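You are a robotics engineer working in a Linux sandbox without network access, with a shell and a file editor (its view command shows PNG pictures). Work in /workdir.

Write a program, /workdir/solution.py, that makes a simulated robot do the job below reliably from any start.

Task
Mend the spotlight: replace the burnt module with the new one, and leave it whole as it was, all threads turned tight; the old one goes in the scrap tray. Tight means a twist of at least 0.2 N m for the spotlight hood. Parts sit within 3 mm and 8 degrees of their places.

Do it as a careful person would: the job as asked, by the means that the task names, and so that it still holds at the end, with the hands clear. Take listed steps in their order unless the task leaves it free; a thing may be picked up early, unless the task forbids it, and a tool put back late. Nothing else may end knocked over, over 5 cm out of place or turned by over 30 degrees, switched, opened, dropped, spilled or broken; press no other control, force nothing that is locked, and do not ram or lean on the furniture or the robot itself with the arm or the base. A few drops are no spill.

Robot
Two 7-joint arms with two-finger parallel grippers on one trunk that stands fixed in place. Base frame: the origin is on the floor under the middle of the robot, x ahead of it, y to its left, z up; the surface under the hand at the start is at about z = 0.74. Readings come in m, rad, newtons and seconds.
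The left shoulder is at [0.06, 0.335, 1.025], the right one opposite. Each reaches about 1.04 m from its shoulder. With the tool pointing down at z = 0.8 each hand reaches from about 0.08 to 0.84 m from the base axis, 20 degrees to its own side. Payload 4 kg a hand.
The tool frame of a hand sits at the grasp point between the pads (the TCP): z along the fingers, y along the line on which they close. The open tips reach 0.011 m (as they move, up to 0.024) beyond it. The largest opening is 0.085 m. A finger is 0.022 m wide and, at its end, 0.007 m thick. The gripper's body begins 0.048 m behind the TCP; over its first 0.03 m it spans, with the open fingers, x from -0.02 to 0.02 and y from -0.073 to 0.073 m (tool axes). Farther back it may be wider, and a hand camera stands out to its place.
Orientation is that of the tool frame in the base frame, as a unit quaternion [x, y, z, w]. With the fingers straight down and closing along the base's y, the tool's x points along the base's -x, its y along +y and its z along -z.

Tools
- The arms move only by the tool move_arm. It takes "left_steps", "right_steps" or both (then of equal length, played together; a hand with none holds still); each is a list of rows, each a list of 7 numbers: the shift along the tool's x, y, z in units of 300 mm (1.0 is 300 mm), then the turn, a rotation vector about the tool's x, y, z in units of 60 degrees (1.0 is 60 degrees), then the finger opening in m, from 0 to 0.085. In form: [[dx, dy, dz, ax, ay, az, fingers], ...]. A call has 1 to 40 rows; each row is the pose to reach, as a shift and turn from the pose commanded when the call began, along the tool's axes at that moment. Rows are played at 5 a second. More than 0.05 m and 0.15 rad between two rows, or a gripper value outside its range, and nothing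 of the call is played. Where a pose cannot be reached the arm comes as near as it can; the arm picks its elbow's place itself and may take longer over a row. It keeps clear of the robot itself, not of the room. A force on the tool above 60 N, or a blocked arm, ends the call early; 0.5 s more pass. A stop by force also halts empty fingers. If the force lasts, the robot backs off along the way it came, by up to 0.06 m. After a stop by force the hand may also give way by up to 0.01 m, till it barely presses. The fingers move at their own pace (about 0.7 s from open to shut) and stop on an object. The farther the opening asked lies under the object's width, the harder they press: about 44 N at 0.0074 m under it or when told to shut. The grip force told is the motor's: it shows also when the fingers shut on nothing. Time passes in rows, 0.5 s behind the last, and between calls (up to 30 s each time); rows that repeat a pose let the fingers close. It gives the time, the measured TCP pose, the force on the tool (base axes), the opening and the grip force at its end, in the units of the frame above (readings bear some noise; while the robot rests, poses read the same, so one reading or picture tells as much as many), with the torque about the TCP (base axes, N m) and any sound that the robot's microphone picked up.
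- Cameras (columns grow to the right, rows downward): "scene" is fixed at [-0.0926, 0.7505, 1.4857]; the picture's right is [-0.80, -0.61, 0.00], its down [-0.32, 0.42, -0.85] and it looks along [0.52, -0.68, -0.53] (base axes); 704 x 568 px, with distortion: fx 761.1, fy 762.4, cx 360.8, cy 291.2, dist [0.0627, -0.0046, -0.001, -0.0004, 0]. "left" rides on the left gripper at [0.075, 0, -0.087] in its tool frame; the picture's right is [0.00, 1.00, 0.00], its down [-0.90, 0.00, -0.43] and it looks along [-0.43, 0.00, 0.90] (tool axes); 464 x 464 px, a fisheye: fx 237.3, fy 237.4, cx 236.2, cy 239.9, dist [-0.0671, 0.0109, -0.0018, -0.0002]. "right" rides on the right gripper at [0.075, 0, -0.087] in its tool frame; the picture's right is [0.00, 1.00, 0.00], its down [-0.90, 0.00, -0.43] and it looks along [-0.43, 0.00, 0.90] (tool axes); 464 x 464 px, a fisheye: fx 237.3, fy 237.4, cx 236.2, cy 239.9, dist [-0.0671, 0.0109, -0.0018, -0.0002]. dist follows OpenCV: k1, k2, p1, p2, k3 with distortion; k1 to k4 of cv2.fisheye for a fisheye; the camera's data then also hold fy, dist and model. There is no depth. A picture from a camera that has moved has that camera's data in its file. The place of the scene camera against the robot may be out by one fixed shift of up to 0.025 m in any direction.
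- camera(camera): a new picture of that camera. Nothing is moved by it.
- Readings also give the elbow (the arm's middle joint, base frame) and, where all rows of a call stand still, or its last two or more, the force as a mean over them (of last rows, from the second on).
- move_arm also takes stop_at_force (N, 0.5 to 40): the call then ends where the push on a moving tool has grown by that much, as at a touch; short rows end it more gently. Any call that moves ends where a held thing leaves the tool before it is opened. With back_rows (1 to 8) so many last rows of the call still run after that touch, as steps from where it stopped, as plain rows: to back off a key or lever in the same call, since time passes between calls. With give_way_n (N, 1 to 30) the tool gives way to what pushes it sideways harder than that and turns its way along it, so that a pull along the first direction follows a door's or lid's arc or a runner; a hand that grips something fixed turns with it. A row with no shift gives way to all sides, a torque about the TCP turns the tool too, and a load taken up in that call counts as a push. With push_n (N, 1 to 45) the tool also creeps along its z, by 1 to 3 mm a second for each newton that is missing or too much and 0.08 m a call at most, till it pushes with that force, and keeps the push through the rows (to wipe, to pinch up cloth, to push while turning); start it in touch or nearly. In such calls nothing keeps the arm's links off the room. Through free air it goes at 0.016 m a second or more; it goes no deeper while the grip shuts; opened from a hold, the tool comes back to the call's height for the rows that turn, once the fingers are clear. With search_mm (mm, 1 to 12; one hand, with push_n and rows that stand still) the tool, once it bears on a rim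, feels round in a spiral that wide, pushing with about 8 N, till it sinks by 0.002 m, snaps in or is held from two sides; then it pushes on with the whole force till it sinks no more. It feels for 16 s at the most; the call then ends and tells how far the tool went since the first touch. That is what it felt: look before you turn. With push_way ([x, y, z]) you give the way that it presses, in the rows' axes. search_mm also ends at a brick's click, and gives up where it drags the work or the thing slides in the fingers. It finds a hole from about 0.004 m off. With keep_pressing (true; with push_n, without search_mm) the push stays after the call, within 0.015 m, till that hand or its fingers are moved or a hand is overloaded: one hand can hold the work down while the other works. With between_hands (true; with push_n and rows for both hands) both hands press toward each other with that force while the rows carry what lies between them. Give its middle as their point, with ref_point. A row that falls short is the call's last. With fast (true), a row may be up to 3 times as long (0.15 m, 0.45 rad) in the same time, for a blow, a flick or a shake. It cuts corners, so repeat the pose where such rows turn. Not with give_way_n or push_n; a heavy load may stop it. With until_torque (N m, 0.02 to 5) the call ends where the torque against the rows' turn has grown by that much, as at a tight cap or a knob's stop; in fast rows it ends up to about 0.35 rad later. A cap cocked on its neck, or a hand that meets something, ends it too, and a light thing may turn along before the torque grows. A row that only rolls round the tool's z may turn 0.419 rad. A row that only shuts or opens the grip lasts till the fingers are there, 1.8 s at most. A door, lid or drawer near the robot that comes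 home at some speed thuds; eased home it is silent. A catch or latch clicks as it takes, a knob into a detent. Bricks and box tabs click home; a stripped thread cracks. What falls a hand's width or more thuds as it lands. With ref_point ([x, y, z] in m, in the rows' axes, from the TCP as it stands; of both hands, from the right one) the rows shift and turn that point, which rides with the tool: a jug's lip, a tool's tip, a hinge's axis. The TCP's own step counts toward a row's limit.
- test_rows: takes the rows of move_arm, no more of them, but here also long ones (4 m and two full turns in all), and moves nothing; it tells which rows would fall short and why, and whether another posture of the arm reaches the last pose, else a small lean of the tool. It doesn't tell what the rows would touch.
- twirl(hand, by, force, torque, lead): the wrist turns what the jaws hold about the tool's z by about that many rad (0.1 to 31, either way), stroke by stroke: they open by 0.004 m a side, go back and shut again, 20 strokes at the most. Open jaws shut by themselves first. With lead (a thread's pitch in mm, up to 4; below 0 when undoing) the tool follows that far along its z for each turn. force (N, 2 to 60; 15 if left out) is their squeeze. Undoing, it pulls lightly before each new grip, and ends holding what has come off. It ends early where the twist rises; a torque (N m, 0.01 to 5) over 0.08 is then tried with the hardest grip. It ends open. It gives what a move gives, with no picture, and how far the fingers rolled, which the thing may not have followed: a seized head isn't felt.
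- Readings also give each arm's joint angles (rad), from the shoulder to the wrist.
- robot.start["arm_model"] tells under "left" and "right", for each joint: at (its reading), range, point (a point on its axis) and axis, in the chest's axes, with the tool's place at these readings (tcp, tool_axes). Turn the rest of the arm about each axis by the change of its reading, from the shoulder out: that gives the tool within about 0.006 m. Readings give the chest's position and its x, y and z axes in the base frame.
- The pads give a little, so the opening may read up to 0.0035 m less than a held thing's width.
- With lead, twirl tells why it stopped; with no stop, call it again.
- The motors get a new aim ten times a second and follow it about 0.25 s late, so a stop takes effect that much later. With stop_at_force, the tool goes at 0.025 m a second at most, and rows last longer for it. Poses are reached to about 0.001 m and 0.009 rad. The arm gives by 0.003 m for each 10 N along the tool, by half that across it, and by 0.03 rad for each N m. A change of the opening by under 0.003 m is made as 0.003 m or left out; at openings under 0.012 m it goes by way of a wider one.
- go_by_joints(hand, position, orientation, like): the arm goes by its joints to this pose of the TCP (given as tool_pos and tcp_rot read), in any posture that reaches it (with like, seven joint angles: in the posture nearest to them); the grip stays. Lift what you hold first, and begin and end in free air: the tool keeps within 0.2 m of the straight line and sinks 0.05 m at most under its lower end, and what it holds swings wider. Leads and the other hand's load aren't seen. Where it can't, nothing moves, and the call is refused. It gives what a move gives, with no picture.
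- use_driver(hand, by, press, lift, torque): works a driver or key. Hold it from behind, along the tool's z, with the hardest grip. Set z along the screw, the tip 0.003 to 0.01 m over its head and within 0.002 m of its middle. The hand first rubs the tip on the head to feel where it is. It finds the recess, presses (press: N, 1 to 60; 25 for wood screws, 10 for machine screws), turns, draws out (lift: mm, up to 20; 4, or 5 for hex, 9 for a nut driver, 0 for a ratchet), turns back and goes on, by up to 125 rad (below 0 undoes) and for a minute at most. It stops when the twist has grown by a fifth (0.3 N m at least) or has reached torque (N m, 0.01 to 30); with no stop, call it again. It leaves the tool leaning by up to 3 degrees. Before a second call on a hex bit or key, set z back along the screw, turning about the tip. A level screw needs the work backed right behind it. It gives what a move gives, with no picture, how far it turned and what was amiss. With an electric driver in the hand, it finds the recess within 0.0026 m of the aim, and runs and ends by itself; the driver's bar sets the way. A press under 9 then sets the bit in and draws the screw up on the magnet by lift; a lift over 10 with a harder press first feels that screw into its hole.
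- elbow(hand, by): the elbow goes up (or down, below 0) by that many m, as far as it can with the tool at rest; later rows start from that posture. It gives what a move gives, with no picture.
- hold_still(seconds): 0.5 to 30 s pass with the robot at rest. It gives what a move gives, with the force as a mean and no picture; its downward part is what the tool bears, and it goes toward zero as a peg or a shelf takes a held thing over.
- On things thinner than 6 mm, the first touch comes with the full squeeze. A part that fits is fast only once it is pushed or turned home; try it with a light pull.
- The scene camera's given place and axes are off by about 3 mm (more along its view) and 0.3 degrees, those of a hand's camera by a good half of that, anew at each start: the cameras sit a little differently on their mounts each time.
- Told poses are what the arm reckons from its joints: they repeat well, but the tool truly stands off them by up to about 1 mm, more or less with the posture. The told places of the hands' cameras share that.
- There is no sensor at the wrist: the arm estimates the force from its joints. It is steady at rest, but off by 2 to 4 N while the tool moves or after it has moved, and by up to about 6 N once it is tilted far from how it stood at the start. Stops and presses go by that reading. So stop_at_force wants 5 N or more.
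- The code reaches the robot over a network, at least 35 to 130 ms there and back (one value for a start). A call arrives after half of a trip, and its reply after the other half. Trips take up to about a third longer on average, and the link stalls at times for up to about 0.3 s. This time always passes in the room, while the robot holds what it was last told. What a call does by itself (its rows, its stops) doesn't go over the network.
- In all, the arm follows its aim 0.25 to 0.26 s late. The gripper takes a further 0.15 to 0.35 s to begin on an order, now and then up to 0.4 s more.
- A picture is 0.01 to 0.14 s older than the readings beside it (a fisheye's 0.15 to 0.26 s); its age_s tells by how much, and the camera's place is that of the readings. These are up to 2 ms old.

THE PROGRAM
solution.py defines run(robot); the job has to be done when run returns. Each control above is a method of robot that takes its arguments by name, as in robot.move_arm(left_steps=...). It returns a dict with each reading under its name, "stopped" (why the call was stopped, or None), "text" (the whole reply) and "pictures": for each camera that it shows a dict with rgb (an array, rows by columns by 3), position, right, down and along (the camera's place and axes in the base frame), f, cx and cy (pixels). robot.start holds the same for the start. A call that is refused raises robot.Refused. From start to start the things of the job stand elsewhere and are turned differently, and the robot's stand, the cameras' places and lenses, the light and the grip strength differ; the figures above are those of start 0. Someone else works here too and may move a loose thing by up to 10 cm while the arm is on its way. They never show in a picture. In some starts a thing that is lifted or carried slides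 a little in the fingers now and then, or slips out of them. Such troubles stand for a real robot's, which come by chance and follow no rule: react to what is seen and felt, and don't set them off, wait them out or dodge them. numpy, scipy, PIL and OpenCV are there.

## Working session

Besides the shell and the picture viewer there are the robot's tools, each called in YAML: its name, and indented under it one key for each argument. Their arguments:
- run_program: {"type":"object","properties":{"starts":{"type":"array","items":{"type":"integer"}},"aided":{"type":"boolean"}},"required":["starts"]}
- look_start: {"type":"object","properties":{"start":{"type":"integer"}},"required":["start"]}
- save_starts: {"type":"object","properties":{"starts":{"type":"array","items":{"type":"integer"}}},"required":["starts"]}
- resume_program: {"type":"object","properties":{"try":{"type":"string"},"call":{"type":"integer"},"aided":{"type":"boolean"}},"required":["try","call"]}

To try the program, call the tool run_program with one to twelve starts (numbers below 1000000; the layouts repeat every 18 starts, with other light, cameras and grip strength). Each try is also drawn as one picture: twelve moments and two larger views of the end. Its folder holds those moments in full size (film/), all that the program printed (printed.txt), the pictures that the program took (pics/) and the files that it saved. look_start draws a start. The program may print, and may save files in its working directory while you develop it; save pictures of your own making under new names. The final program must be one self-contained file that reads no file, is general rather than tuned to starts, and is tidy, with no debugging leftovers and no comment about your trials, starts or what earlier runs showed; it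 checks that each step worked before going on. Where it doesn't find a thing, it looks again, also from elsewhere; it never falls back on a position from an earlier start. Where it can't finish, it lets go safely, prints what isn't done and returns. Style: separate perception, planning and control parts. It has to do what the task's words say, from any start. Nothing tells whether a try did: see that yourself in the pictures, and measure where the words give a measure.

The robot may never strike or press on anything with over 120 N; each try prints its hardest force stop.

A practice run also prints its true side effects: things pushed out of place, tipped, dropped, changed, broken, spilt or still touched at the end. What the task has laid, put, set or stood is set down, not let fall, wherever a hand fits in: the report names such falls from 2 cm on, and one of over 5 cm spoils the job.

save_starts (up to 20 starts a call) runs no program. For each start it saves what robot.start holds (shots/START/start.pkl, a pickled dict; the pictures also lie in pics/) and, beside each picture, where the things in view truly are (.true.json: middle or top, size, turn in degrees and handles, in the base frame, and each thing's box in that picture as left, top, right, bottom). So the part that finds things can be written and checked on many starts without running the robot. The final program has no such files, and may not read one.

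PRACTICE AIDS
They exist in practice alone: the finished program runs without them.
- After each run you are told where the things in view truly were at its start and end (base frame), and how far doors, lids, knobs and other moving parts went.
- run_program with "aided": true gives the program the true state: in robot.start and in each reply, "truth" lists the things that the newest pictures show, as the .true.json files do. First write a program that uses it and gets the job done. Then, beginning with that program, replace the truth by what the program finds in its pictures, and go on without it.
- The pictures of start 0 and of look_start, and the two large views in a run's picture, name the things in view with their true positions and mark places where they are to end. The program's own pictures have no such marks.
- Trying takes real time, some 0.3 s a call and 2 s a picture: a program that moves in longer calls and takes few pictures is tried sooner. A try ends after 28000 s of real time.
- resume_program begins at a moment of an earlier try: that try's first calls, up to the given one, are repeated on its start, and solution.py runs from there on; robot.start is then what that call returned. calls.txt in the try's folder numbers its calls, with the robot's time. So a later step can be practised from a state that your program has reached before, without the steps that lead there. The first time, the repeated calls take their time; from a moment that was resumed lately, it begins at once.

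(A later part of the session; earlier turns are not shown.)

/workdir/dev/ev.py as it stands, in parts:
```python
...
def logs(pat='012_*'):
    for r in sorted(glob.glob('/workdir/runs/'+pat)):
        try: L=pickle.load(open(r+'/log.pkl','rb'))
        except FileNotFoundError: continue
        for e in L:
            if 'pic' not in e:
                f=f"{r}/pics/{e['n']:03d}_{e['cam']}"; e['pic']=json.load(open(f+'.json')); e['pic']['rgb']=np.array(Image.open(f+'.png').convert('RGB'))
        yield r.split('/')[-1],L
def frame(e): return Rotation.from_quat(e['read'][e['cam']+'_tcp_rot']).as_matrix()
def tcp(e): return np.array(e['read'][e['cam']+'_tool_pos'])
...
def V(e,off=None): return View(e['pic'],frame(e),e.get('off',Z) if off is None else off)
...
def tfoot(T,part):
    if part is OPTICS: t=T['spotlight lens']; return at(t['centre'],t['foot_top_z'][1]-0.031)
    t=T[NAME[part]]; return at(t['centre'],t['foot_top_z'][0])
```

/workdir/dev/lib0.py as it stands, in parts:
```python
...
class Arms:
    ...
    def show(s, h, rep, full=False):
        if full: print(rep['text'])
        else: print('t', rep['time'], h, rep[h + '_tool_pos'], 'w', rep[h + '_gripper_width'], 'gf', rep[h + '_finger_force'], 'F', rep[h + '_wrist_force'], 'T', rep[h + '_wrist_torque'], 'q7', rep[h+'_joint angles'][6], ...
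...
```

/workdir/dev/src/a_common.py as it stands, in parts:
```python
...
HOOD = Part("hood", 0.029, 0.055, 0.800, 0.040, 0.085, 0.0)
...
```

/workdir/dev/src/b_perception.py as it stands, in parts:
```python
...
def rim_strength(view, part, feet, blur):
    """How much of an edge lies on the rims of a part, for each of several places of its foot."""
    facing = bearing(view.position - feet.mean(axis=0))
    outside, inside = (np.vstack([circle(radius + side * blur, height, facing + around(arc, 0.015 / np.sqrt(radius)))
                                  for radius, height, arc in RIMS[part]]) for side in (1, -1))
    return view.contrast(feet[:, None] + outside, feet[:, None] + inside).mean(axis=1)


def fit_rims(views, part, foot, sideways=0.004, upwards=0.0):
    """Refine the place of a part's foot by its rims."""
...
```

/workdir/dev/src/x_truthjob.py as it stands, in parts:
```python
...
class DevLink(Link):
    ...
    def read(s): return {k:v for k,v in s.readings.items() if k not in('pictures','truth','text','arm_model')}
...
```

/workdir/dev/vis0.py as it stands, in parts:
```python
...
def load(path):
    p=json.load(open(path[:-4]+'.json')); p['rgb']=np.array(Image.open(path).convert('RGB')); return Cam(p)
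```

```bash
cd /workdir; cat dev/src/e_job.py; cat dev/src/x_dev.py; cat dev/ev.py
```

```text
# ======================================================================================================
# The job
# ======================================================================================================

ATTEMPTS = 8
LOOKOUTS = (0.54, 0.18, rad(18)), (0.36, 0.17, 0.0), (0.50, 0.42, rad(12))    # x, y to the arm's own side, lean
NEXT = {BODY: NEW, NEW: OPTICS, OPTICS: HOOD}
NUDGES = [(0, 0, 0), (0, 0, 0), (1, 0, 0), (-1, 0, 0), (0, 1, 0), (0, -1, 0), (0, 0, 3), (0, 0, -3), (0, 0, 0)]  # mm, degrees
SEATED = 0.0015    # a part that stands higher than this over its seat is not home
TIGHT = 0.45       # N m: well over the twist that is asked for, as the arm only estimates it
STROKES = 14


class Job:
    def __init__(self, robot):
        self.arms = Link(robot).arms
        self.bench = None
        self.worker = self.holder = None
        self.first_heading = self.working_heading = None
        self.holding = self.opened = self.tight = self.scrapped = False

    @property
    def mended(self):
        return self.opened and self.tight and self.bench.stack == [BODY, NEW, OPTICS, HOOD]

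    @property
    def turned(self):
        return self.first_heading is not None and abs(wrap(self.bench.lamp.heading - self.first_heading)) > rad(8)

    def left_to_do(self):
        replaced = self.bench is not None and NEW in self.bench.stack
        steps = [("replace the module", replaced), ("close the lamp and tighten its hood", self.mended),
                 ("turn the lamp back", not self.turned), ("put the burnt module in the tray", self.scrapped)]
        return [step for step, done in steps if not done]

    def attempt(self):
        """Take stock, and do what is left of the job."""
        if self.opened:
            self.inspect(held=False)
            self.find_loose_parts()
        else:
            self.find_things()
        if not self.mended:
            self.make_ready()
            self.mend()
            self.release_lamp()
        if self.turned:
            self.turn_lamp(self.first_heading)
        self.scrap()

    # Looking ------------------------------------------------------------------------------------------

    def survey(self):
        """Yield the views of the table so far, each time from one more pair of places."""
        views = []
        for x, y, lean in LOOKOUTS:
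            waiting = list(self.arms.values())
            for arm in 2 * waiting:
                if arm in waiting:
                    with suppress(Trouble):
                        arm.take_posture(Pose(np.array([x, y * arm.side.sign, 1.03]), 0.0, lean))
                        waiting.remove(arm)
            views += [arm.look() for arm in self.arms.values()]
            yield views

    def find_things(self):
        for views in self.survey():
            lamp, tray, module = find_lamp(views), find_tray(views, *WORKSPACE), find_loose(views, NEW, *WORKSPACE)
            if lamp and tray and module is not None:
                break
        else:
            raise Trouble("the lamp, the new module and the tray were not all found")
        self.bench = Bench(lamp, tray, [BODY, OLD, OPTICS, HOOD], {NEW: module})
        self.bench.bare, self.bench.border = map_table(views, self.bench.posts())
        if self.first_heading is None:
            self.first_heading = lamp.heading
        side, self.working_heading = self.bench.choose_roles()
        self.worker, self.holder = self.arms[side], self.arms[OTHER[side]]

    def find_loose_parts(self):
        bench = self.bench
        wanted = [part for part in (OLD, NEW, OPTICS, HOOD) if part not in bench.stack]
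        self.worker.withdraw()
        for views in self.survey():
            found = {part: find_loose(views, part, *WORKSPACE) for part in wanted}
            missing = [part for part in wanted if found[part] is None]
            if not missing:
                break
        bench.tray = find_tray(views, *WORKSPACE) or bench.tray
        bench.places = {part: bench.ground(foot) for part, foot in found.items() if foot is not None} | {
            bench.stack[-1]: bench.places[bench.stack[-1]]}
        if set(missing) - {OLD}:
            raise Trouble("not found: " + ", ".join(part.name for part in missing))

    def circle_lamp(self):
        """Views of the lamp from three sides."""
        arm = self.worker
        poses = [arm.side.pose(at(self.bench.lamp.axis, TRAVEL), roll) for roll in rad([50, 170, 290])]
        if abs(poses[-1].yaw - arm.aim.yaw) < abs(poses[0].yaw - arm.aim.yaw):
            poses.reverse()
        views = []
        for pose in poses:
            arm.travel(pose, opening=0.085)
            views.append(arm.look())
        return views

    def calibrate_camera(self, views, axis):
        offset, misfit = calibrate(views, axis)
        if misfit < 0.001:
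            self.worker.camera_offset, self.worker.calibrated = offset, True
            for view in views:
                view.correct(offset)

    def inspect(self, held=True):
        """See which part is on top of the lamp, and return whether it is seated.  Unless the lamp has been held
        since the last look, its place is taken anew."""
        bench = self.bench
        for attempt in range(4):
            views = self.circle_lamp()
            found = find_top(views, bench.lamp.axis)
            if found and not self.worker.calibrated:
                self.calibrate_camera(views, found[1])
                found = find_top(views, bench.lamp.axis)
            heading = found and find_heading(views, found[1])
            if self.worker.calibrated and heading is not None:
                break
            foot = find_in_lamp(views[-1:], bench.stack[-1], bench.lamp.axis, 0.13)
            if not found and foot is not None:
                bench.lamp = replace(bench.lamp, axis=at(foot, TABLE))
                if not self.opened:
                    raise Trouble("the lamp has been moved")
        else:
            raise Trouble("the lamp could not be made out")
        top, foot = found
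        seated = foot[2] < top.seat + SEATED
        anew = not held or seated and top in (BODY, HOOD)
        bench.lamp = Lamp(at(foot, TABLE) if anew else bench.lamp.axis, heading)
        bench.note_top(top, foot)
        return seated and apart(foot, bench.lamp.axis) < 0.003

    def sight(self, arm, part):
        """Look at a loose part and note its place.  Return the view and how far the part was from its old place."""
        view, before = arm.look(), self.bench.places[part]
        foot = find_loose([view], part, before, 0.015)
        if foot is None:
            arm.travel(arm.aim.level(max(TRAVEL, arm.aim.position[2])))
            view = arm.look()
            foot = find_loose([view], part, before, 0.14)
        if foot is None:
            raise Trouble(f"the {part.name} is not where it was")
        self.bench.places[part] = fit_rims([view], part, self.bench.ground(foot))
        return view, apart(self.bench.places[part], before)

    # Handling -----------------------------------------------------------------------------------------

    def straddle(self, arm, part, pose):
        """Come down with the open fingers on either side of a part."""
        arm.travel(pose.shifted((part.height - part.grip + 0.03) * UP), opening=part.opening)
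        if arm.feel(pose.position[2] - arm.aim.position[2], force=10):
            raise Trouble(f"the fingers met something on their way to the {part.name}")

    def grip(self, arm, part):
        arm.set_fingers(part.squeeze)
        if not arm.holds(2 * part.radius):
            raise Trouble(f"the fingers did not close on the {part.name}")

    def pick_up(self, arm, part, keyed=False):
        """Take a loose part, looking on the way whether it is still there."""
        bench, holes = self.bench, None
        for attempt in range(8):
            foot = bench.places[part]
            cost, pose = (bench.best_grasp(arm.side, part, foot, arm.aim) if holes is None
                          else bench.keyed_grasp(arm.side, holes, arm.aim))
            if cost > 10 or self.holding and not bench.leads_to_lamp(arm.side, part, foot):
                raise Trouble(f"the {part.name} lies where the {arm.side.name} hand cannot take it")
            hover = pose.level(foot[2] + part.height + 0.05)
            if attempt and arm.is_at(hover, tolerance=0.012):
                self.straddle(arm, part, pose)
                if self.sight(arm, part)[1] < 0.004 and arm.is_at(pose):
                    break
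            else:
                arm.travel(hover, opening=part.opening)
                view, moved = self.sight(arm, part)
                holes = find_holes(view, bench.places[part]) if keyed and moved < 0.012 else None
        else:
            raise Trouble(f"the {part.name} did not stay in its place")
        self.grip(arm, part)
        arm.note_part(part, fit_rims([arm.look()], part, bench.places.pop(part), 0.005))

    def carry(self, arm, goal, floor=TABLE):
        way = self.bench.route(arm.side, arm.part, arm.aim, goal, floor)
        arm.go(way[0], step=0.01)
        arm.go(*way[1:], pause=False)

    def set_down(self, arm, opening=None):
        """Lower the held part till it stands, and let go of it."""
        part, ground = arm.part, self.bench.ground(arm.foot)
        for attempt in range(3):
            arm.feel(ground[2] - 0.006 - arm.foot[2])
            arm.look_at_part()
            if arm.foot[2] < ground[2] + 0.004:
                self.bench.places[part] = at(arm.foot, ground[2])
                arm.release(opening or part.opening, ground[2] + part.height + 0.05)
                return
        raise Trouble(f"something is in the way under the {part.name}")

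    def park(self, arm, future=None):
        """Put the held part on the table, where it can be taken again."""
        bench, taker = self.bench, self.worker.side
        if arm.part is OLD:
            future, taker = future or bench.turning(self.first_heading), bench.tray_side
        self.carry(arm, bench.parking(arm.side, arm.part, arm.aim, future or bench, taker))
        self.set_down(arm)

    def shift(self, part, future):
        """Move a loose part to a better place, with the hand that reaches it best."""
        def cost(arm):
            return (self.bench.best_grasp(arm.side, part, self.bench.places[part], arm.aim)[0]
                    + 0.3 * (arm is self.holder))

        arm = min(self.arms.values(), key=cost)
        self.arms[OTHER[arm.side]].withdraw()
        self.pick_up(arm, part)
        self.park(arm, future)
        if arm is self.holder:
            arm.withdraw()

    # The lamp as a whole ------------------------------------------------------------------------------

    def make_ready(self):
        """Clear the way, turn the lamp's box towards the holding hand and hold it."""
        bench = self.bench
        future = bench.turning(self.working_heading, self.holder.side)
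        for part in bench.loose:
            if future.is_in_the_way(part) or part is not OLD and not future.is_handy(
                    self.worker.side, part, bench.places[part]):
                self.shift(part, future)
        self.holder.withdraw()
        seated = self.inspect(held=False)
        if seated and HOOD in bench.stack and abs(wrap(self.working_heading - bench.lamp.heading)) > rad(4):
            self.turn_lamp(self.working_heading)
        self.hold_lamp()

    def turn_lamp(self, heading):
        """Turn the shut lamp on the table by its hood."""
        arm, bench = self.worker, self.bench
        turn = wrap(heading - bench.lamp.heading)
        future = bench.turning(heading)
        for part in bench.loose:
            if future.is_in_the_way(part):
                self.shift(part, future)
        pose = arm.side.grasp(HOOD, at(bench.lamp.axis, HOOD.seat), np.mean(ROLLS)).turned(-turn / 2)
        self.straddle(arm, HOOD, pose)
        self.grip(arm, HOOD)
        arm.go(pose.turned(turn), turn=0.1)
        arm.release(HOOD.opening, TRAVEL)
        self.inspect(held=False)
        if abs(wrap(heading - bench.lamp.heading)) > rad(6):
            self.tight = self.tight and turn < 0
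            raise Trouble("the lamp did not turn with its hood")

    def hold_lamp(self):
        arm, lamp = self.holder, self.bench.lamp
        self.worker.travel(self.worker.side.pose(at(lamp.axis, TRAVEL), np.mean(STROKE)))
        pose = arm.side.hold(lamp)
        arm.travel(pose.backed(0.07), opening=HOLD_OPENING)
        foot = find_in_lamp([self.worker.look()], self.bench.stack[-1], lamp.axis, 0.004)
        if foot is None:
            raise Trouble("the lamp has been moved")
        self.holding = True
        if arm.move(pose, step=0.005, stop_at_force=12):
            raise Trouble("the fingers met something on their way to the lamp's box")
        arm.set_fingers(0.0)
        if not arm.holds(BOX_WIDTH):
            raise Trouble("the fingers did not close on the lamp's box")
        self.bench.taken = arm.side.spheres(pose, BOX_WIDTH)

    def release_lamp(self):
        arm = self.holder
        self.holding, self.bench.taken = False, None
        arm.go(arm.aim.backed(0.07), opening=HOLD_OPENING, step=0.02)
        arm.withdraw()

    # Opening and closing ------------------------------------------------------------------------------

    def mend(self):
        """Take parts out down to the bare pins and put parts in up to the hood.  One that sits badly is redone."""
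        bench = self.bench
        for step in range(16):
            seated = self.inspect(held=step > 0)
            top = bench.stack[-1]
            lost = [part.name for part in (NEW, OPTICS, HOOD) if part not in bench.stack + bench.loose]
            if lost:
                raise Trouble("no longer in the lamp: " + ", ".join(lost))
            if OLD in bench.stack or not seated or top is HOOD and not self.tight:
                self.take_out(top)
            elif top is not HOOD:
                self.put_in(NEXT[top])
            else:
                return
        raise Trouble("the parts did not stay in their seats")

    def stroke_ends(self):
        """The yaws at which a stroke that loosens the hood begins and ends."""
        return sorted(self.worker.side.pose(self.bench.lamp.axis, roll).yaw for roll in STROKE)

    def take_out(self, part):
        arm, bench = self.worker, self.bench
        foot = bench.places[part]
        cost, pose = bench.best_grasp(arm.side, part, foot, arm.aim)
        if cost > 10 or pose.lean:
            raise Trouble(f"the {part.name} is out of reach")
        self.straddle(arm, part, replace(pose, yaw=self.stroke_ends()[0]) if part is HOOD else pose)
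        self.grip(arm, part)
        if part is HOOD:
            self.unscrew(foot[2] - HOOD.seat)
        arm.note_part(part, arm.position - part.grip * UP)
        del bench.places[bench.stack.pop()]
        self.park(arm)

    def unscrew(self, risen):
        """Turn the gripped hood till it follows a light pull."""
        arm = self.worker
        self.opened, self.tight = True, False
        first, last = self.stroke_ends()
        rise = PITCH * (last - first) / (2 * np.pi)
        for stroke in range(STROKES):
            arm.go(Pose(arm.aim.position + rise * UP, last))
            risen += rise
            if risen > THREAD_LENGTH - rise / 2:
                turned = arm.aim
                if not arm.feel(0.006, force=8):
                    return
                arm.move(turned)
            arm.go(replace(arm.aim, yaw=first), opening=0.068)
            self.grip(arm, HOOD)
        raise Trouble("the hood does not come off")

    def put_in(self, part):
        arm, bench = self.worker, self.bench
        beneath = bench.stack[-1]
        target = at(bench.lamp.axis + bench.places[beneath], 0.0) / 2 + (beneath.top + 0.006) * UP
        self.pick_up(arm, part, keyed=part is NEW)
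        if part is NEW:
            yaw = bench.seating_yaw(arm.side, arm.aim.yaw + bench.lamp.pins - find_holes(arm.look(), arm.foot))
        elif part is HOOD:
            yaw = self.stroke_ends()[1]
        else:
            yaw = bench.best_grasp(arm.side, part, at(target, part.seat), arm.aim)[1].yaw
        self.carry(arm, Pose(at(target, part.seat + part.grip), yaw))
        self.seat(target, part.seat + THREAD_LENGTH * (part is HOOD))
        bench.stack.append(part)
        if part is HOOD:
            self.screw_on()
        arm.release(part.opening, TRAVEL)

    def seat(self, target, rest):
        """Line the held part up at a target and lower it to the height at which it rests.  Where it stops short,
        try again a little to the side."""
        arm, part = self.worker, self.worker.part
        view = arm.look_at_part()
        for x, y, turn in NUDGES:
            yaw = arm.aim.yaw
            if part is NEW:
                yaw += wrap(self.bench.lamp.pins - find_holes(view, arm.foot), np.pi) + rad(turn)
            arm.settle(target + np.array([x, y, 0]) / 1000, yaw)
            arm.feel(rest - 0.005 - arm.foot[2], force=10 if part is NEW else 7)
            arm.look_at_part()
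            if arm.foot[2] < rest + SEATED * (2 if part is HOOD else 1):
                return
            gap = arm.foot[2] - rest
            arm.go(arm.aim.shifted((target[2] - arm.foot[2]) * UP), step=0.01)
            view = arm.look_at_part()
        if gap > 0.004:
            raise Trouble(f"the {part.name} does not go into its seat")
        arm.feel(rest - 0.005 - arm.foot[2])

    def screw_on(self):
        """Turn the held hood down its thread, and tighten it."""
        arm = self.worker
        arm.part = None
        last, first = self.stroke_ends()
        start = Pose(at(self.bench.lamp.axis, HOOD.seat + HOOD.grip + THREAD_LENGTH / 2), first)
        for stroke in range(STROKES):
            sink = PITCH * (arm.aim.yaw - last) / (2 * np.pi)
            stopped = arm.move(Pose(arm.aim.position - sink * UP, last), turn=0.1, until_torque=0.4)
            arm.go(start, opening=0.068)
            slack = arm.twist
            self.grip(arm, HOOD)
            if stopped and self.tighten(slack):
                self.tight = True
                return
        raise Trouble("the hood's thread does not take")

    def tighten(self, slack):
        """Turn on in small steps.  Return whether the twist rose far enough over its slack reading."""
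        arm, twists = self.worker, [0.0]
        for step in range(30):
            arm.move(arm.aim.turned(-0.015))
            twists.append(arm.twist - slack)
            if np.mean(twists[-2:]) > TIGHT:
                return True
        return False

    # Tidying up ---------------------------------------------------------------------------------------

    def scrap(self):
        bench = self.bench
        arm = self.arms[bench.tray_side]
        if OLD not in bench.loose:
            raise Trouble(f"the {OLD.name} was not found")
        if not bench.tray.contains(bench.places[OLD]):
            if bench.best_grasp(arm.side, OLD, bench.places[OLD], arm.aim)[0] > 10:
                self.shift(OLD, bench)
            self.arms[OTHER[arm.side]].withdraw()
            self.pick_up(arm, OLD)
            self.carry_to_tray(arm)
            self.set_down(arm, opening=0.054)
            self.sight(arm, OLD)
        self.scrapped = bench.tray.contains(bench.places[OLD])
        if not self.scrapped:
            raise Trouble(f"the {OLD.name} is not in the tray")

    def carry_to_tray(self, arm):
        bench = self.bench
        for attempt in range(4):
            centre = bench.ground(bench.tray.centre)
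            pose = bench.best_grasp(arm.side, OLD, centre, arm.aim)[1]
            if pose is None:
                raise Trouble("the tray is out of reach")
            self.carry(arm, pose, floor=TRAY_RIM)
            tray = find_tray([arm.look()], centre, 0.12)
            if tray is None:
                raise Trouble("the tray is not where it was")
            bench.tray = tray
            if apart(tray.centre, centre) < 0.012:
                return
        raise Trouble("the tray did not stay in its place")

    def let_go(self):
        """Set down what is held and take both hands clear, the one on the lamp's box last."""
        for arm in sorted(self.arms.values(), key=lambda arm: arm is self.holder):
            with suppress(Trouble):
                if arm.part:
                    self.park(arm)
            with suppress(Trouble):
                if arm.part:
                    arm.feel(TABLE - arm.foot[2])
            with suppress(Trouble):
                if arm is self.holder and self.holding:
                    self.release_lamp()
                elif arm.aim.position[2] < TRAVEL:
                    arm.release(min(0.085, max(arm.opening, arm.width + 0.015)), TRAVEL)
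                arm.withdraw()


def run(robot):
    job = Job(robot)
    for attempt in range(ATTEMPTS):
        try:
            job.attempt()
        except Trouble as trouble:
            print(f"Interrupted: {trouble}.")
        job.let_go()
        if not job.left_to_do():
            print("The spotlight is mended, and the burnt module is in the scrap tray.")
            return
    print("Not done: " + "; ".join(job.left_to_do()) + ".")

import pickle, traceback, functools, sys
np.set_printoptions(suppress=True, precision=4, linewidth=200)
class Dev:
    known={}; seen={}; log=[]; calls=[]; n=0; link=None; out=None; depth=0; job=None
NAME={HOOD:'spotlight hood',OPTICS:'reflector',OLD:'burnt module',NEW:'module'}
def say(*a):
    print('%4.0f #%-3d'%(Dev.link.readings['time'] if Dev.link else 0,Dev.n),'  '*Dev.depth,*a,file=Dev.out,flush=True)
def tfoot(part):
    T=Dev.known
    try:
        if part is BODY: b=T['spotlight body']; return at(np.array(b['centre'])-0.0335*unit(rad(b['yaw']+90)),TABLE)
        if part is OPTICS: t=T['spotlight lens']; return at(t['centre'],t['foot_top_z'][1]-0.031)
        t=T[NAME[part]]; return at(t['centre'],t['foot_top_z'][0])
    except KeyError: return np.full(3,np.nan)
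def err(foot,part): return np.round(1000*(foot-tfoot(part)),1)
_call=Link.call
def call(s,control,**kw):
    Dev.link=s
    try: rep=_call(s,control,**kw)
    except Trouble as t: say('REFUSED',t); raise
    Dev.n+=1
    Dev.seen={t['name']:t for t in rep.get('truth',[]) if 'centre' in t}; Dev.known.update(Dev.seen)
    read={k:v for k,v in s.readings.items() if k not in('pictures','truth','text','arm_model')}
    ex=[l for l in rep['text'].split('\n') if not l.startswith(('left','right','chest','time','taken','stopped: stopped in row','stopped in row'))]
    if ex: say('!!',ex)
    if rep['stopped'] and 'as much as was asked' not in rep['stopped']: say('STOP',rep['stopped'])
    tag='/'.join(f.name for f in traceback.extract_stack() if f.name not in('call','wrapped','look','run','_run','<module>','attempt') and f.filename==traceback.extract_stack()[-1].filename)
    Dev.calls.append(dict(n=Dev.n,control=control,read=read,truth=Dev.seen,stopped=rep['stopped'],tag=tag))
    if control=='camera':
        arm=s.arms[LEFT if kw['camera']=='left' else RIGHT]
        Dev.log.append(dict(n=Dev.n,tag=tag,cam=kw['camera'],read=read,truth=Dev.seen,known=dict(Dev.known),off=arm.camera_offset))
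    return rep
Link.call=call
def short(x):
    return x.name if isinstance(x,(Part,Side)) else x.side.name if isinstance(x,Arm) else '%s y%.0f l%.0f'%(np.round(x.position,3),np.degrees(x.yaw),np.degrees(x.lean)) if isinstance(x,Pose) else '' if isinstance(x,(Bench,list)) else x
def trace(cls,name,after=None,enter=True):
    f=getattr(cls,name)
    def wrapped(s,*a,**k):
        if enter: say(name,*map(short,a))
        Dev.depth+=1
        try: r=f(s,*a,**k)
        except Trouble as t: say('TROUBLE in',name,t); raise
        finally: Dev.depth-=1
        if after: say(' ->',name,*after(s,r,*a))
        return r
    setattr(cls,name,wrapped)
def a_inspect(s,r,*a):
    b=s.bench; top=b.stack[-1]; T=Dev.known
    return top.name,r,'dz %.1f'%(1000*(b.places[top][2]-top.seat)),'err',err(b.places[top],top),'off axis',np.round(1000*(b.places[top]-b.lamp.axis)[:2],1),'axis',b.lamp.axis[:2],'hd %.1f'%np.degrees(b.lamp.heading),T.get('spotlight body',{}).get('yaw',np.nan)+90
def a_part(s,r,*a):
    t=Dev.known.get(NAME[s.part],{}); x=()
    if s.part is NEW: x=('holes err %.1f'%np.degrees(wrap(find_holes(r,s.foot)-rad(t.get('yaw',np.nan)),np.pi)),)
    return (s.part.name,'foot',s.foot,'err',err(s.foot,s.part),'in hand',np.round(1000*s.part_offset,1),'tilt',t.get('tilt'),*x)
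for n in 'find_loose_parts make_ready turn_lamp hold_lamp release_lamp take_out unscrew put_in pick_up carry set_down shift seat screw_on scrap let_go'.split(): trace(Job,n)
trace(Job,'find_things',lambda s,r:(s.worker.side.name,np.degrees([s.bench.lamp.heading,s.working_heading]),err(s.bench.lamp.axis,BODY),err(s.bench.places[NEW],NEW)))
trace(Job,'inspect',a_inspect,False)
trace(Job,'calibrate_camera',lambda s,r,*a:(s.worker.calibrated,1000*s.worker.camera_offset),False)
trace(Job,'sight',lambda s,r,arm,part:(part.name,'moved %.1f'%(1000*r[1]),s.bench.places[part],'err',err(s.bench.places[part],part)),False)
trace(Job,'tighten',lambda s,r,slack:(r,slack,[round(c['read'][s.worker.side.name+'_wrist_torque'][2]-slack,2) for c in Dev.calls[-30:] if 'tighten' in c['tag']],[c['truth']['spotlight hood']['yaw']-c['truth']['spotlight body']['yaw'] for c in Dev.calls[-30:] if 'tighten' in c['tag'] and 'spotlight hood' in c['truth'] and 'spotlight body' in c['truth']]))
trace(Arm,'look_at_part',a_part,False)
_run=run
def run(robot):
    Dev.out=open('dev.txt','w')
    try: _run(robot)
    except Exception: traceback.print_exc(file=Dev.out); print('CRASH',traceback.format_exc()[-400:])
    finally:
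        say('end',[(n,t['centre'],t['yaw'],t['tilt']) for n,t in Dev.known.items()])
        pickle.dump(Dev.log,open('log.pkl','wb')); pickle.dump(Dev.calls,open('calls.pkl','wb'))
import pickle,glob,time,sys,collections,json,os
for f in 'a_common b_perception c_planning d_control e_job'.split(): exec(open(f'/workdir/dev/src/{f}.py').read())
np.set_printoptions(suppress=True,precision=3,linewidth=200)
from PIL import Image
def logs(pat='012_*'):
    for r in sorted(glob.glob('/workdir/runs/'+pat)):
        try: L=pickle.load(open(r+'/log.pkl','rb'))
        except FileNotFoundError: continue
        for e in L:
            if 'pic' not in e:
                f=f"{r}/pics/{e['n']:03d}_{e['cam']}"; e['pic']=json.load(open(f+'.json')); e['pic']['rgb']=np.array(Image.open(f+'.png').convert('RGB'))
        yield r.split('/')[-1],L
def frame(e): return Rotation.from_quat(e['read'][e['cam']+'_tcp_rot']).as_matrix()
def tcp(e): return np.array(e['read'][e['cam']+'_tool_pos'])
def tlamp(T):
    b=T['spotlight body']; d=rad(b['yaw']+90); return Lamp(at(np.array(b['centre'])-0.0335*unit(d),TABLE),d)
Z=np.zeros(3)
def V(e,off=None): return View(e['pic'],frame(e),e.get('off',Z) if off is None else off)
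def calib(L):
    es=[e for e in L if e['tag']=='calib']
    return (es[0]['cam'],*calibrate([V(e) for e in es],tlamp(es[0]['known']).axis+[0.002,-0.001,0]))
NAME={HOOD:'spotlight hood',OPTICS:'reflector',OLD:'burnt module',NEW:'module'}
def tfoot(T,part):
    if part is OPTICS: t=T['spotlight lens']; return at(t['centre'],t['foot_top_z'][1]-0.031)
    t=T[NAME[part]]; return at(t['centre'],t['foot_top_z'][0])
```

```bash
cd /workdir; ls runs/013_start6 | head -20; cat runs/013_start6/dev.txt | cut -c1-260
```

```text
calls.pkl
calls.txt
dev.txt
film
film.png
log.pkl
pics
printed.txt
solution.py
   0 #0    find_things
   5 #4     -> find_things right [-19.  51.] [-4.3  0.1  0. ] [-5. -1.  0.]
   5 #4    make_ready
   5 #4      shift new module 
  11 #6        pick_up right new module
  15 #8           -> sight new module moved 3.5 [ 0.5533 -0.0612  0.74  ] err [-1.7 -2.2  0. ]
  18 #11          -> sight new module moved 0.3 [ 0.5536 -0.0612  0.74  ] err [-1.4 -2.2  0. ]
  21 #13       carry right [ 0.515 -0.115  0.763] y-4 l0
  26 #15       set_down right
  28 #17          -> look_at_part new module foot [ 0.5152 -0.1169  0.7399] err [-1.8 -1.9 -0.1] in hand [-0.1 -2.1 23.4] tilt 0 holes err -0.5
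  40 #24        -> calibrate_camera True [-2.1645  1.7658  1.5988]
  40 #24      -> inspect hood True dz 0.0 err [0.  0.2 0. ] off axis [0. 0.] axis [ 0.644  -0.1038] hd -18.8 -19.0
  40 #24     turn_lamp 0.890117918517108
  64 #35        -> inspect hood True dz 0.2 err [-0.5 -0.3  0.2] off axis [0. 0.] axis [ 0.6435 -0.1033] hd 49.8 50.0
  64 #35     hold_lamp
  84 #46    -> inspect hood True dz 0.0 err [-0.   0.4  0. ] off axis [0. 0.] axis [ 0.644  -0.1046] hd 49.8 50.0
  84 #46   take_out hood
  96 #50     unscrew 0.0
 187 #81     carry right [ 0.59 -0.19  0.78] y-265 l0
 194 #83     set_down right
 199 #85        -> look_at_part hood foot [ 0.5896 -0.191   0.7399] err [-0.4  0.  -0.1] in hand [ 0.1 -0.1 41.4] tilt 0
 210 #92    -> inspect lens and reflector True dz 0.2 err [-0.9  0.8  0.2] off axis [ 0.2 -0.6] axis [ 0.644  -0.1046] hd 49.8 50.0
 210 #92   take_out lens and reflector
 218 #95     carry right [ 0.695 -0.19   0.764] y-207 l0
 227 #98     set_down right
 229 #100       -> look_at_part lens and reflector foot [ 0.6949 -0.1904  0.7401] err [-0.1 -0.4  0.1] in hand [ 0.   0.  24.1] tilt 0
 242 #107   -> inspect burnt module True dz 1.2 err [-0.4  0.4  1.2] off axis [-0.4 -1. ] axis [ 0.644  -0.1046] hd 49.8 50.0
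 242 #107  take_out burnt module
 249 #110    carry right [ 0.47  -0.025  0.763] y-33 l0
 254 #112    set_down right
 256 #114       -> look_at_part burnt module foot [ 0.4697 -0.0252  0.7401] err [-0.3 -0.2  0.1] in hand [-0.  -0.1 23.4] tilt 0
 268 #121   -> inspect lamp body True dz 0.0 err [ 0.3 -0.4  0. ] off axis [0. 0.] axis [ 0.6438 -0.1051] hd 49.8 50.0
 268 #121  put_in new module
 268 #121    pick_up right new module
 271 #123       -> sight new module moved 2.6 [ 0.5166 -0.1147  0.74  ] err [-0.4  0.3  0. ]
 273 #125       -> sight new module moved 0.2 [ 0.5165 -0.1149  0.74  ] err [-0.5  0.1  0. ]
 277 #128       -> sight new module moved 0.1 [ 0.5166 -0.1149  0.74  ] err [-0.4  0.1  0. ]
 279 #131    carry right [ 0.644 -0.105  0.831] y-230 l0
 284 #133    seat [ 0.6438 -0.1051  0.821 ] 0.808
 284 #134       -> look_at_part new module foot [ 0.6435 -0.1051  0.8354] err [ 0.5 -0.1  0.4] in hand [-0.2  0.  22.9] tilt 0 holes err 1.0
 288 #137       -> look_at_part new module foot [ 0.6433 -0.1053  0.8085] err [ 0.3 -0.3  0.5] in hand [-0.2  0.  22.7] tilt 0 holes err 0.9
 299 #144   -> inspect new module True dz 1.4 err [-0.7 -0.4  1.4] off axis [-1.4  0.7] axis [ 0.6438 -0.1051] hd 49.2 50.0
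 299 #144  put_in lens and reflector
 299 #144    pick_up right lens and reflector
 306 #147       -> sight lens and reflector moved 0.7 [ 0.6945 -0.1898  0.74  ] err [-0.5  0.2  0. ]
 311 #150       -> sight lens and reflector moved 0.4 [ 0.6949 -0.1898  0.74  ] err [-0.1  0.2  0. ]
 313 #152    carry right [ 0.643 -0.105  0.842] y-208 l0
 318 #154    seat [ 0.6431 -0.1047  0.828 ] 0.819
 318 #155       -> look_at_part lens and reflector foot [ 0.6424 -0.1052  0.8415] err [-0.6 -0.2 -0.5] in hand [-0.4 -0.1 24. ] tilt 0
 321 #158       -> look_at_part lens and reflector foot [ 0.6433 -0.1049  0.8189] err [ 0.3  0.1 -0.1] in hand [-0.4 -0.1 24. ] tilt 0
 333 #165   -> inspect lens and reflector True dz 0.2 err [-0.7 -0.   0.2] off axis [-1.5  0.1] axis [ 0.6438 -0.1051] hd 49.8 50.0
 333 #165  put_in hood
 333 #165    pick_up right hood
 336 #167       -> sight hood moved 0.4 [ 0.5899 -0.1913  0.74  ] err [-0.1 -0.3  0. ]
 341 #170       -> sight hood moved 0.2 [ 0.5901 -0.1914  0.74  ] err [ 0.1 -0.4  0. ]
 344 #172    carry right [ 0.643 -0.105  0.84 ] y-149 l0
 352 #174    seat [ 0.643  -0.1051  0.856 ] 0.806
 352 #175       -> look_at_part hood foot [ 0.6466 -0.1028  0.8724] err [2.6 2.2 7.4] in hand [ 4.6 -0.3 37.5] tilt 8
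 359 #179       -> look_at_part hood foot [ 0.644  -0.1037  0.8105] err [3.  2.3 6.5] in hand [ 4.7 -0.3 36.7] tilt 6
 361 #181       -> look_at_part hood foot [ 0.6433 -0.105   0.8564] err [3.3 2.  6.4] in hand [ 4.7 -0.3 37.3] tilt 6
 367 #184       -> look_at_part hood foot [ 0.6451 -0.1036  0.8081] err [3.1 1.4 2.1] in hand [ 4.7 -0.3 37.1] tilt 0
 367 #184    screw_on
 470 #209      STOP stopped in row 21 (right hand): the torque grew by the amount asked; the commanded pose is now the measured one
 476 #211      tighten -0.03
 480 #216       -> tighten True -0.03 [0.28, 0.32, 0.22, 0.53, 0.42] [201.0, 200.0, 199.0, 199.0, 199.0]
 492 #223   -> inspect hood True dz 0.4 err [-0.6 -0.2  0.4] off axis [0. 0.] axis [ 0.6424 -0.1032] hd 49.8 50.0
 492 #223  release_lamp
 500 #226  turn_lamp -0.33161255787892263
 523 #237     -> inspect hood True dz 0.4 err [-0.6  0.6  0.4] off axis [0. 0.] axis [ 0.6414 -0.1034] hd -17.3 -17.0
 523 #237  scrap
 531 #240    pick_up left burnt module
 535 #242       -> sight burnt module moved 3.0 [ 0.4672 -0.0268  0.74  ] err [-2.8 -1.8  0. ]
 539 #245       -> sight burnt module moved 0.3 [ 0.4675 -0.0268  0.74  ] err [-2.5 -1.8  0. ]
 541 #247    carry left [0.615 0.192 0.767] y16 l0
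 548 #250    set_down left
 553 #252       -> look_at_part burnt module foot [0.6157 0.1914 0.7425] err [-2.3 -1.6 -1.5] in hand [-0.2 -0.9 24.3] tilt 0
 556 #254     -> sight burnt module moved 0.8 [0.6149 0.1916 0.744 ] err [-3.1 -1.4  0. ]
 556 #254  let_go
 563 #257  end [('spotlight body', [0.674, -0.113, 0.777], -107.0, 0), ('module', [0.641, -0.103, 0.815], 73.0, 0), ('spotlight lens', [0.641, -0.104, 0.844], 72.0, 0), ('spotlight hood', [0.642, -0.104, 0.827], 92.0, 0), ('scrap tray', [0.622, 0.197, 0.756], 
```

```bash
cd /workdir; python3 - <<'E'
import pickle,numpy as np
from PIL import Image
C=pickle.load(open('runs/013_start6/calls.pkl','rb'))
for c in C:
    if 166<=c['n']<=186:
        r=c['read']; t=c['truth'].get('spotlight hood')
        print(c['n'],c['control'],c['tag'].split('/')[-3:],r['right_tool_pos'],r['right_gripper_width'],r['right_finger_force'],r['right_wrist_force'],t and (t['centre'],t['foot_top_z'],t['tilt']), c['stopped'] and c['stopped'][:60])
ims=[Image.open(f'runs/013_start6/pics/{n}_right.png') for n in (170,172,175,184)]
W=Image.new('RGB',(464*4,464))
for i,m in enumerate(ims): W.paste(m,(464*i,0))
W.save('/tmp/a.png')
E
sed -n 168,178p runs/013_start6/calls.txt | cut -c1-400
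```

```text
166 move_arm ['go', 'move', 'play'] [0.5882, -0.1914, 0.8445] 0.0851 0.1 [-0.1, -2.8, 1.9] ([0.59, -0.191, 0.767], [0.74, 0.795], 0) None
167 camera ['put_in', 'pick_up', 'sight'] [0.5882, -0.1914, 0.8445] 0.0851 0.1 [-0.1, -2.8, 1.9] ([0.59, -0.191, 0.767], [0.74, 0.795], 0) None
168 move_arm ['go', 'move', 'play'] [0.5889, -0.1923, 0.8244] 0.0851 0.0 [0.3, 0.2, 1.5] ([0.59, -0.191, 0.767], [0.74, 0.795], 0) None
169 move_arm ['feel', 'move', 'play'] [0.5888, -0.1918, 0.7792] 0.0851 0.0 [1.9, 0.7, 1.2] ([0.59, -0.191, 0.767], [0.74, 0.795], 0) None
170 camera ['put_in', 'pick_up', 'sight'] [0.5888, -0.1918, 0.7792] 0.0851 0.0 [1.9, 0.7, 1.2] ([0.59, -0.191, 0.767], [0.74, 0.795], 0) None
171 move_arm ['grip', 'set_fingers', 'play'] [0.5889, -0.1917, 0.7796] 0.0577 23.8 [1.2, -0.3, 1.2] ([0.59, -0.192, 0.768], [0.74, 0.795], 0) None
172 camera ['mend', 'put_in', 'pick_up'] [0.5889, -0.1917, 0.7796] 0.0577 23.8 [1.2, -0.3, 1.2] ([0.59, -0.192, 0.768], [0.74, 0.795], 0) None
173 move_arm ['go', 'move', 'play'] [0.5886, -0.1924, 0.8105] 0.0577 24.0 [1.4, 1.0, -1.6] ([0.59, -0.192, 0.799], [0.771, 0.826], 0) None
174 move_arm ['go', 'move', 'play'] [0.6425, -0.1055, 0.9099] 0.0577 23.8 [1.8, -0.8, -0.2] ([0.644, -0.105, 0.898], [0.865, 0.931], 8) None
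175 camera ['put_in', 'seat', 'look_at_part'] [0.6425, -0.1055, 0.9099] 0.0577 23.8 [1.8, -0.8, -0.2] ([0.644, -0.105, 0.898], [0.865, 0.931], 8) None
176 move_arm ['go', 'move', 'play'] [0.6392, -0.1083, 0.8931] 0.0577 23.9 [0.6, -0.9, -1.8] ([0.64, -0.108, 0.881], [0.848, 0.914], 8) None
177 move_arm ['settle', 'move', 'play'] [0.6391, -0.1081, 0.8932] 0.0577 23.5 [0.6, -1.0, -1.7] ([0.64, -0.108, 0.881], [0.848, 0.914], 8) None
178 move_arm ['feel', 'move', 'play'] [0.6399, -0.1064, 0.8472] 0.0577 23.6 [4.5, 0.4, -0.7] ([0.641, -0.106, 0.835], [0.804, 0.867], 6) stopped in row 18 (right hand): the force on the tool change
179 camera ['put_in', 'seat', 'look_at_part'] [0.6399, -0.1064, 0.8472] 0.0577 23.6 [4.5, 0.4, -0.7] ([0.641, -0.106, 0.835], [0.804, 0.867], 6) None
180 move_arm ['go', 'move', 'play'] [0.6392, -0.1076, 0.8937] 0.0577 23.9 [1.1, 1.2, -2.3] ([0.64, -0.107, 0.881], [0.85, 0.913], 6) None
181 camera ['put_in', 'seat', 'look_at_part'] [0.6392, -0.1076, 0.8937] 0.0577 23.9 [1.1, 1.2, -2.3] ([0.64, -0.107, 0.881], [0.85, 0.912], 6) None
182 move_arm ['go', 'move', 'play'] [0.6394, -0.1078, 0.8938] 0.0577 24.0 [0.4, -0.1, -0.4] ([0.641, -0.107, 0.882], [0.85, 0.913], 6) None
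183 move_arm ['feel', 'move', 'play'] [0.6409, -0.1063, 0.8452] 0.057 24.2 [0.9, -0.5, 0.7] ([0.642, -0.105, 0.834], [0.806, 0.861], 0) stopped in row 20 (right hand): the force on the tool change
184 camera ['put_in', 'seat', 'look_at_part'] [0.6409, -0.1063, 0.8452] 0.057 24.2 [0.9, -0.5, 0.7] ([0.642, -0.105, 0.834], [0.806, 0.861], 0) None
185 move_arm ['screw_on', 'move', 'play'] [0.6415, -0.1047, 0.8446] 0.057 22.9 [2.0, 3.0, -1.1] ([0.642, -0.107, 0.833], [0.805, 0.861], 0) None
186 move_arm ['go', 'move', 'play'] [0.6446, -0.1036, 0.8432] 0.0689 0.1 [-0.1, -1.0, 0.9] ([0.642, -0.106, 0.833], [0.805, 0.86], 0) None
168 337.3 s move_arm
169 341.3 s move_arm
170 341.6 s camera
171 343.7 s move_arm
172 344.1 s camera
173 345.7 s move_arm
174 352.2 s move_arm
175 352.6 s camera
176 353.8 s move_arm
177 354.7 s move_arm
178 358.9 s move_armTraceback (most recent call last):
  File "<stdin>", line 8, in <module>
    fp = builtins.open(filename, "rb")
FileNotFoundError: [Errno 2] No such file or directory: 'runs/013_start6/pics/172_right.png'
```

View /tmp/a.png

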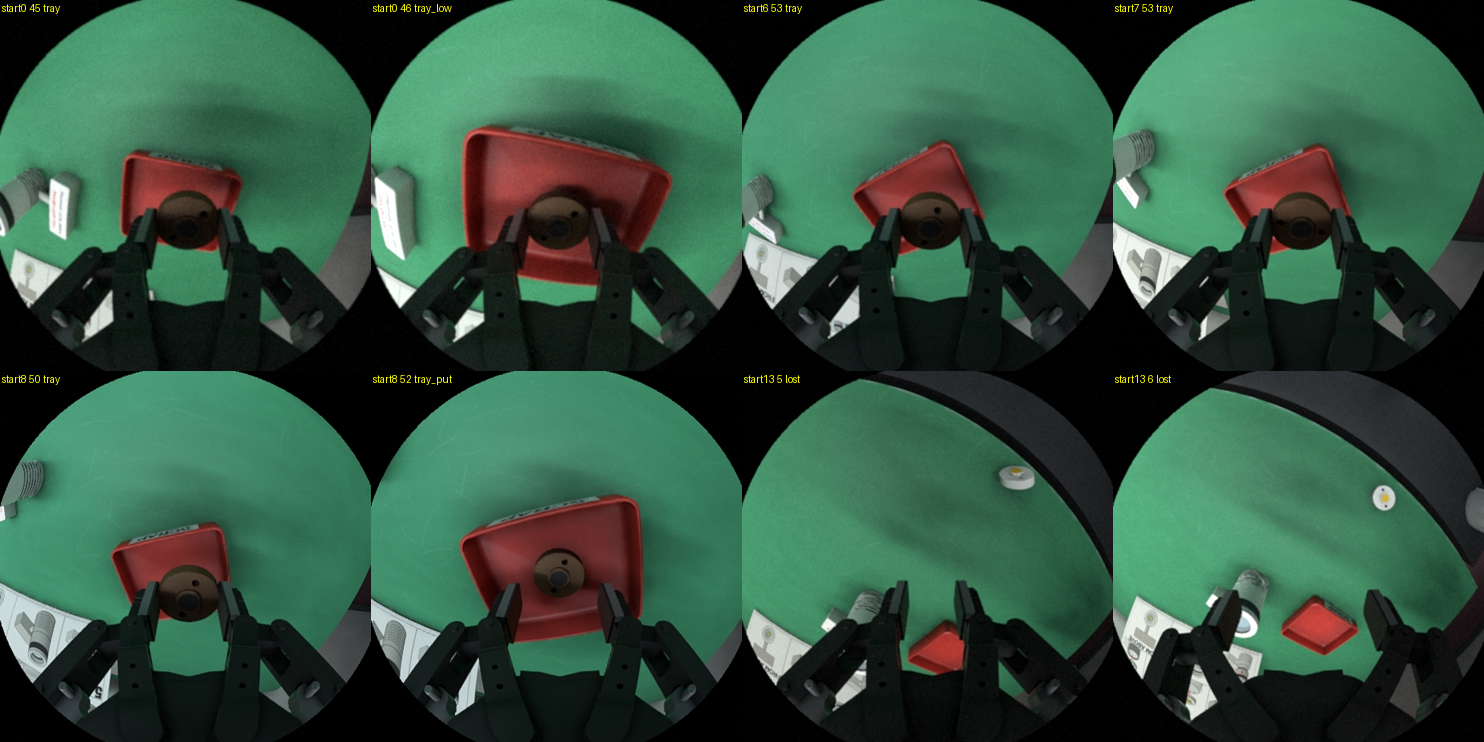

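```bash
cd /workdir; ls runs/013_start6/pics | grep png | tr '\n' ' '; echo; python3 - <<'E'
import pickle
L=pickle.load(open('runs/013_start6/log.pkl','rb'))
print([(e['n'],e['cam'][0]) for e in L])
E
```

```text
000_left.png 000_right.png 000_scene.png 004_left.png 005_right.png 010_right.png 014_right.png 016_right.png 021_right.png 025_right.png 028_right.png 030_right.png 040_right.png 042_right.png 045_right.png 049_right.png 054_right.png 057_right.png 059_right.png 111_right.png 114_right.png 117_right.png 119_right.png 128_right.png 132_right.png 134_right.png 136_right.png 144_right.png 148_right.png 150_right.png 152_right.png 154_right.png 157_right.png 160_right.png 162_right.png 163_right.png 166_right.png 170_right.png 173_right.png 175_right.png 177_right.png 181_right.png 184_right.png 186_right.png 189_right.png 193_right.png 196_right.png 198_right.png 200_right.png 202_right.png 206_right.png 208_right.png 211_right.png 215_right.png 218_right.png 221_right.png 261_right.png 263_right.png 265_right.png 276_right.png 278_right.png 280_right.png 286_left.png 289_left.png 291_left.png 294_left.png 296_left.png 298_left.png 
[(3, 'l'), (4, 'r'), (8, 'r'), (11, 'r'), (13, 'r'), (17, 'r'), (20, 'r'), (22, 'r'), (24, 'r'), (31, 'r'), (33, 'r'), (35, 'r'), (38, 'r'), (42, 'r'), (44, 'r'), (46, 'r'), (85, 'r'), (88, 'r'), (90, 'r'), (92, 'r'), (100, 'r'), (103, 'r'), (105, 'r'), (107, 'r'), (114, 'r'), (117, 'r'), (119, 'r'), (121, 'r'), (123, 'r'), (125, 'r'), (128, 'r'), (130, 'r'), (131, 'r'), (134, 'r'), (137, 'r'), (140, 'r'), (142, 'r'), (144, 'r'), (147, 'r'), (150, 'r'), (152, 'r'), (155, 'r'), (158, 'r'), (161, 'r'), (163, 'r'), (165, 'r'), (167, 'r'), (170, 'r'), (172, 'r'), (175, 'r'), (179, 'r'), (181, 'r'), (184, 'r'), (219, 'r'), (221, 'r'), (223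, 'r'), (233, 'r'), (235, 'r'), (237, 'r'), (242, 'l'), (245, 'l'), (247, 'l'), (250, 'l'), (252, 'l'), (254, 'l')]
```

```bash
cd /workdir; python3 - <<'E'
s=open('dev/ev.py').read()
s=s.replace("""        for e in L:
            if 'pic' not in e:
                f=f"{r}/pics/{e['n']:03d}_{e['cam']}"; e['pic']""","""        F=sorted((x[:-4] for x in glob.glob(r+'/pics/*.png') if not os.path.basename(x).startswith('000')),key=lambda x:int(os.path.basename(x).split('_')[0]))
        for i,e in enumerate(L):
            if 'pic' not in e:
                f=F[i]; assert f.endswith(e['cam']); e['file']=f; e['pic']""")
open('dev/ev.py','w').write(s)
open('dev/show.py','w').write('''# usage: show.py out cols scale crop run:n,n,n ...
import sys,glob,os,pickle
from PIL import Image,ImageDraw
out,cols,scale,crop=sys.argv[1],int(sys.argv[2]),float(sys.argv[3]),eval(sys.argv[4])
ims=[]
for a in sys.argv[5:]:
    run,ns=a.split(':'); r='/workdir/runs/'+run
    L=pickle.load(open(r+'/log.pkl','rb'))
    F=sorted((x for x in glob.glob(r+'/pics/*.png') if not os.path.basename(x).startswith('000')),key=lambda x:int(os.path.basename(x).split('_')[0]))
    for n in ns.split(','):
        if '-' in n: lo,hi=map(int,n.split('-'))
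        else: lo=hi=int(n)
        for e,f in zip(L,F):
            if lo<=e['n']<=hi:
                m=Image.open(f).convert('RGB')
                if crop: m=m.crop(crop)
                m=m.resize((int(m.width*scale),int(m.height*scale)),Image.LANCZOS)
                ImageDraw.Draw(m).text((3,3),f"{run} #{e['n']} {e['cam'][0]} {'/'.join(e['tag'].split('/')[-2:])}",fill=(255,255,0)); ims.append(m)
w,h=ims[0].size; W=Image.new('RGB',(w*min(cols,len(ims)),h*((len(ims)+cols-1)//cols)))
for i,m in enumerate(ims): W.paste(m,(w*(i%cols),h*(i//cols)))
W.save(out)
''')
E
python3 dev/show.py /tmp/a.png 4 1.5 "(100,140,370,400)" 013_start6:170,172,175,184
```

```text
(no output)
```

View /tmp/a.png

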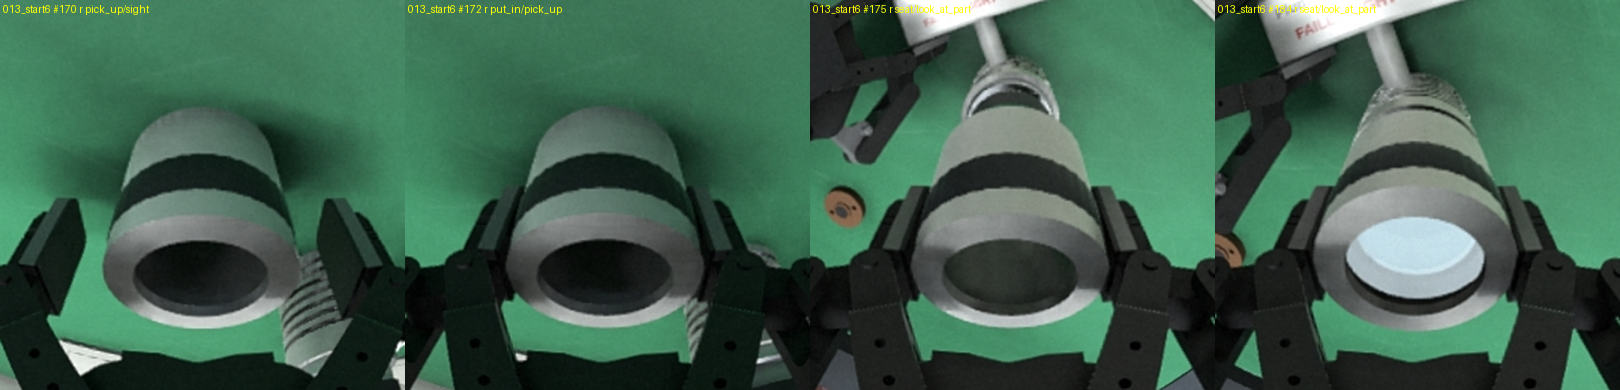

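```bash
cd /workdir; cat > /tmp/t1.py <<'E'
exec(open('/workdir/dev/ev.py').read())
for r,L in logs('013_start6'):
    for e in L:
        if e['n'] in (170,172):
            v=V(e); t=tfoot(e['known'],HOOD)
            for sw in (0.004,0.005):
                f=fit_rims([v],HOOD,np.array([0.5901,-0.1914,0.74]),sw)
                print(e['n'],sw,f,1000*(f-t),1000*frame(e).T@(f-tcp(e)))
            d=frame(e)[:,0]
            feet=t+np.arange(-8,8.1,0.5)[:,None]*d/1000
            print(np.round(rim_strength(v,HOOD,feet,0.001),2))
            print(np.round(rim_strength(v,HOOD,feet,0.0006),2))
E
python3 /tmp/t1.py
```

```text
170 0.004 [ 0.59  -0.191  0.74 ] [ 0.1 -0.3  0. ] [ 4.067  0.163 39.013]
170 0.005 [ 0.59  -0.191  0.74 ] [ 0.1 -0.3  0. ] [ 4.067  0.163 39.013]
[0.3  0.28 0.25 0.23 0.21 0.19 0.18 0.18 0.18 0.19 0.22 0.26 0.34 0.48 0.6  0.68 0.71 0.69 0.61 0.51 0.43 0.34 0.27 0.24 0.22 0.22 0.24 0.28 0.33 0.36 0.38 0.39 0.35]
[0.22 0.2  0.17 0.16 0.15 0.13 0.13 0.13 0.13 0.13 0.15 0.18 0.22 0.31 0.44 0.53 0.56 0.53 0.45 0.37 0.3  0.23 0.18 0.17 0.15 0.15 0.16 0.18 0.23 0.26 0.28 0.26 0.24]
172 0.004 [ 0.59  -0.192  0.74 ] [-0.2  0.3  0. ] [ 4.636 -0.212 39.337]
172 0.005 [ 0.59  -0.192  0.74 ] [-0.2  0.3  0. ] [ 4.636 -0.212 39.337]
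[0.32 0.3  0.27 0.24 0.22 0.19 0.17 0.17 0.17 0.18 0.2  0.24 0.32 0.44 0.56 0.66 0.71 0.71 0.64 0.54 0.46 0.37 0.3  0.26 0.24 0.23 0.25 0.29 0.34 0.38 0.4  0.42 0.4 ]
[0.24 0.22 0.19 0.17 0.15 0.13 0.12 0.12 0.12 0.13 0.14 0.16 0.2  0.28 0.4  0.5  0.56 0.53 0.46 0.38 0.31 0.25 0.2  0.17 0.17 0.16 0.17 0.2  0.25 0.28 0.29 0.3  0.28]
```

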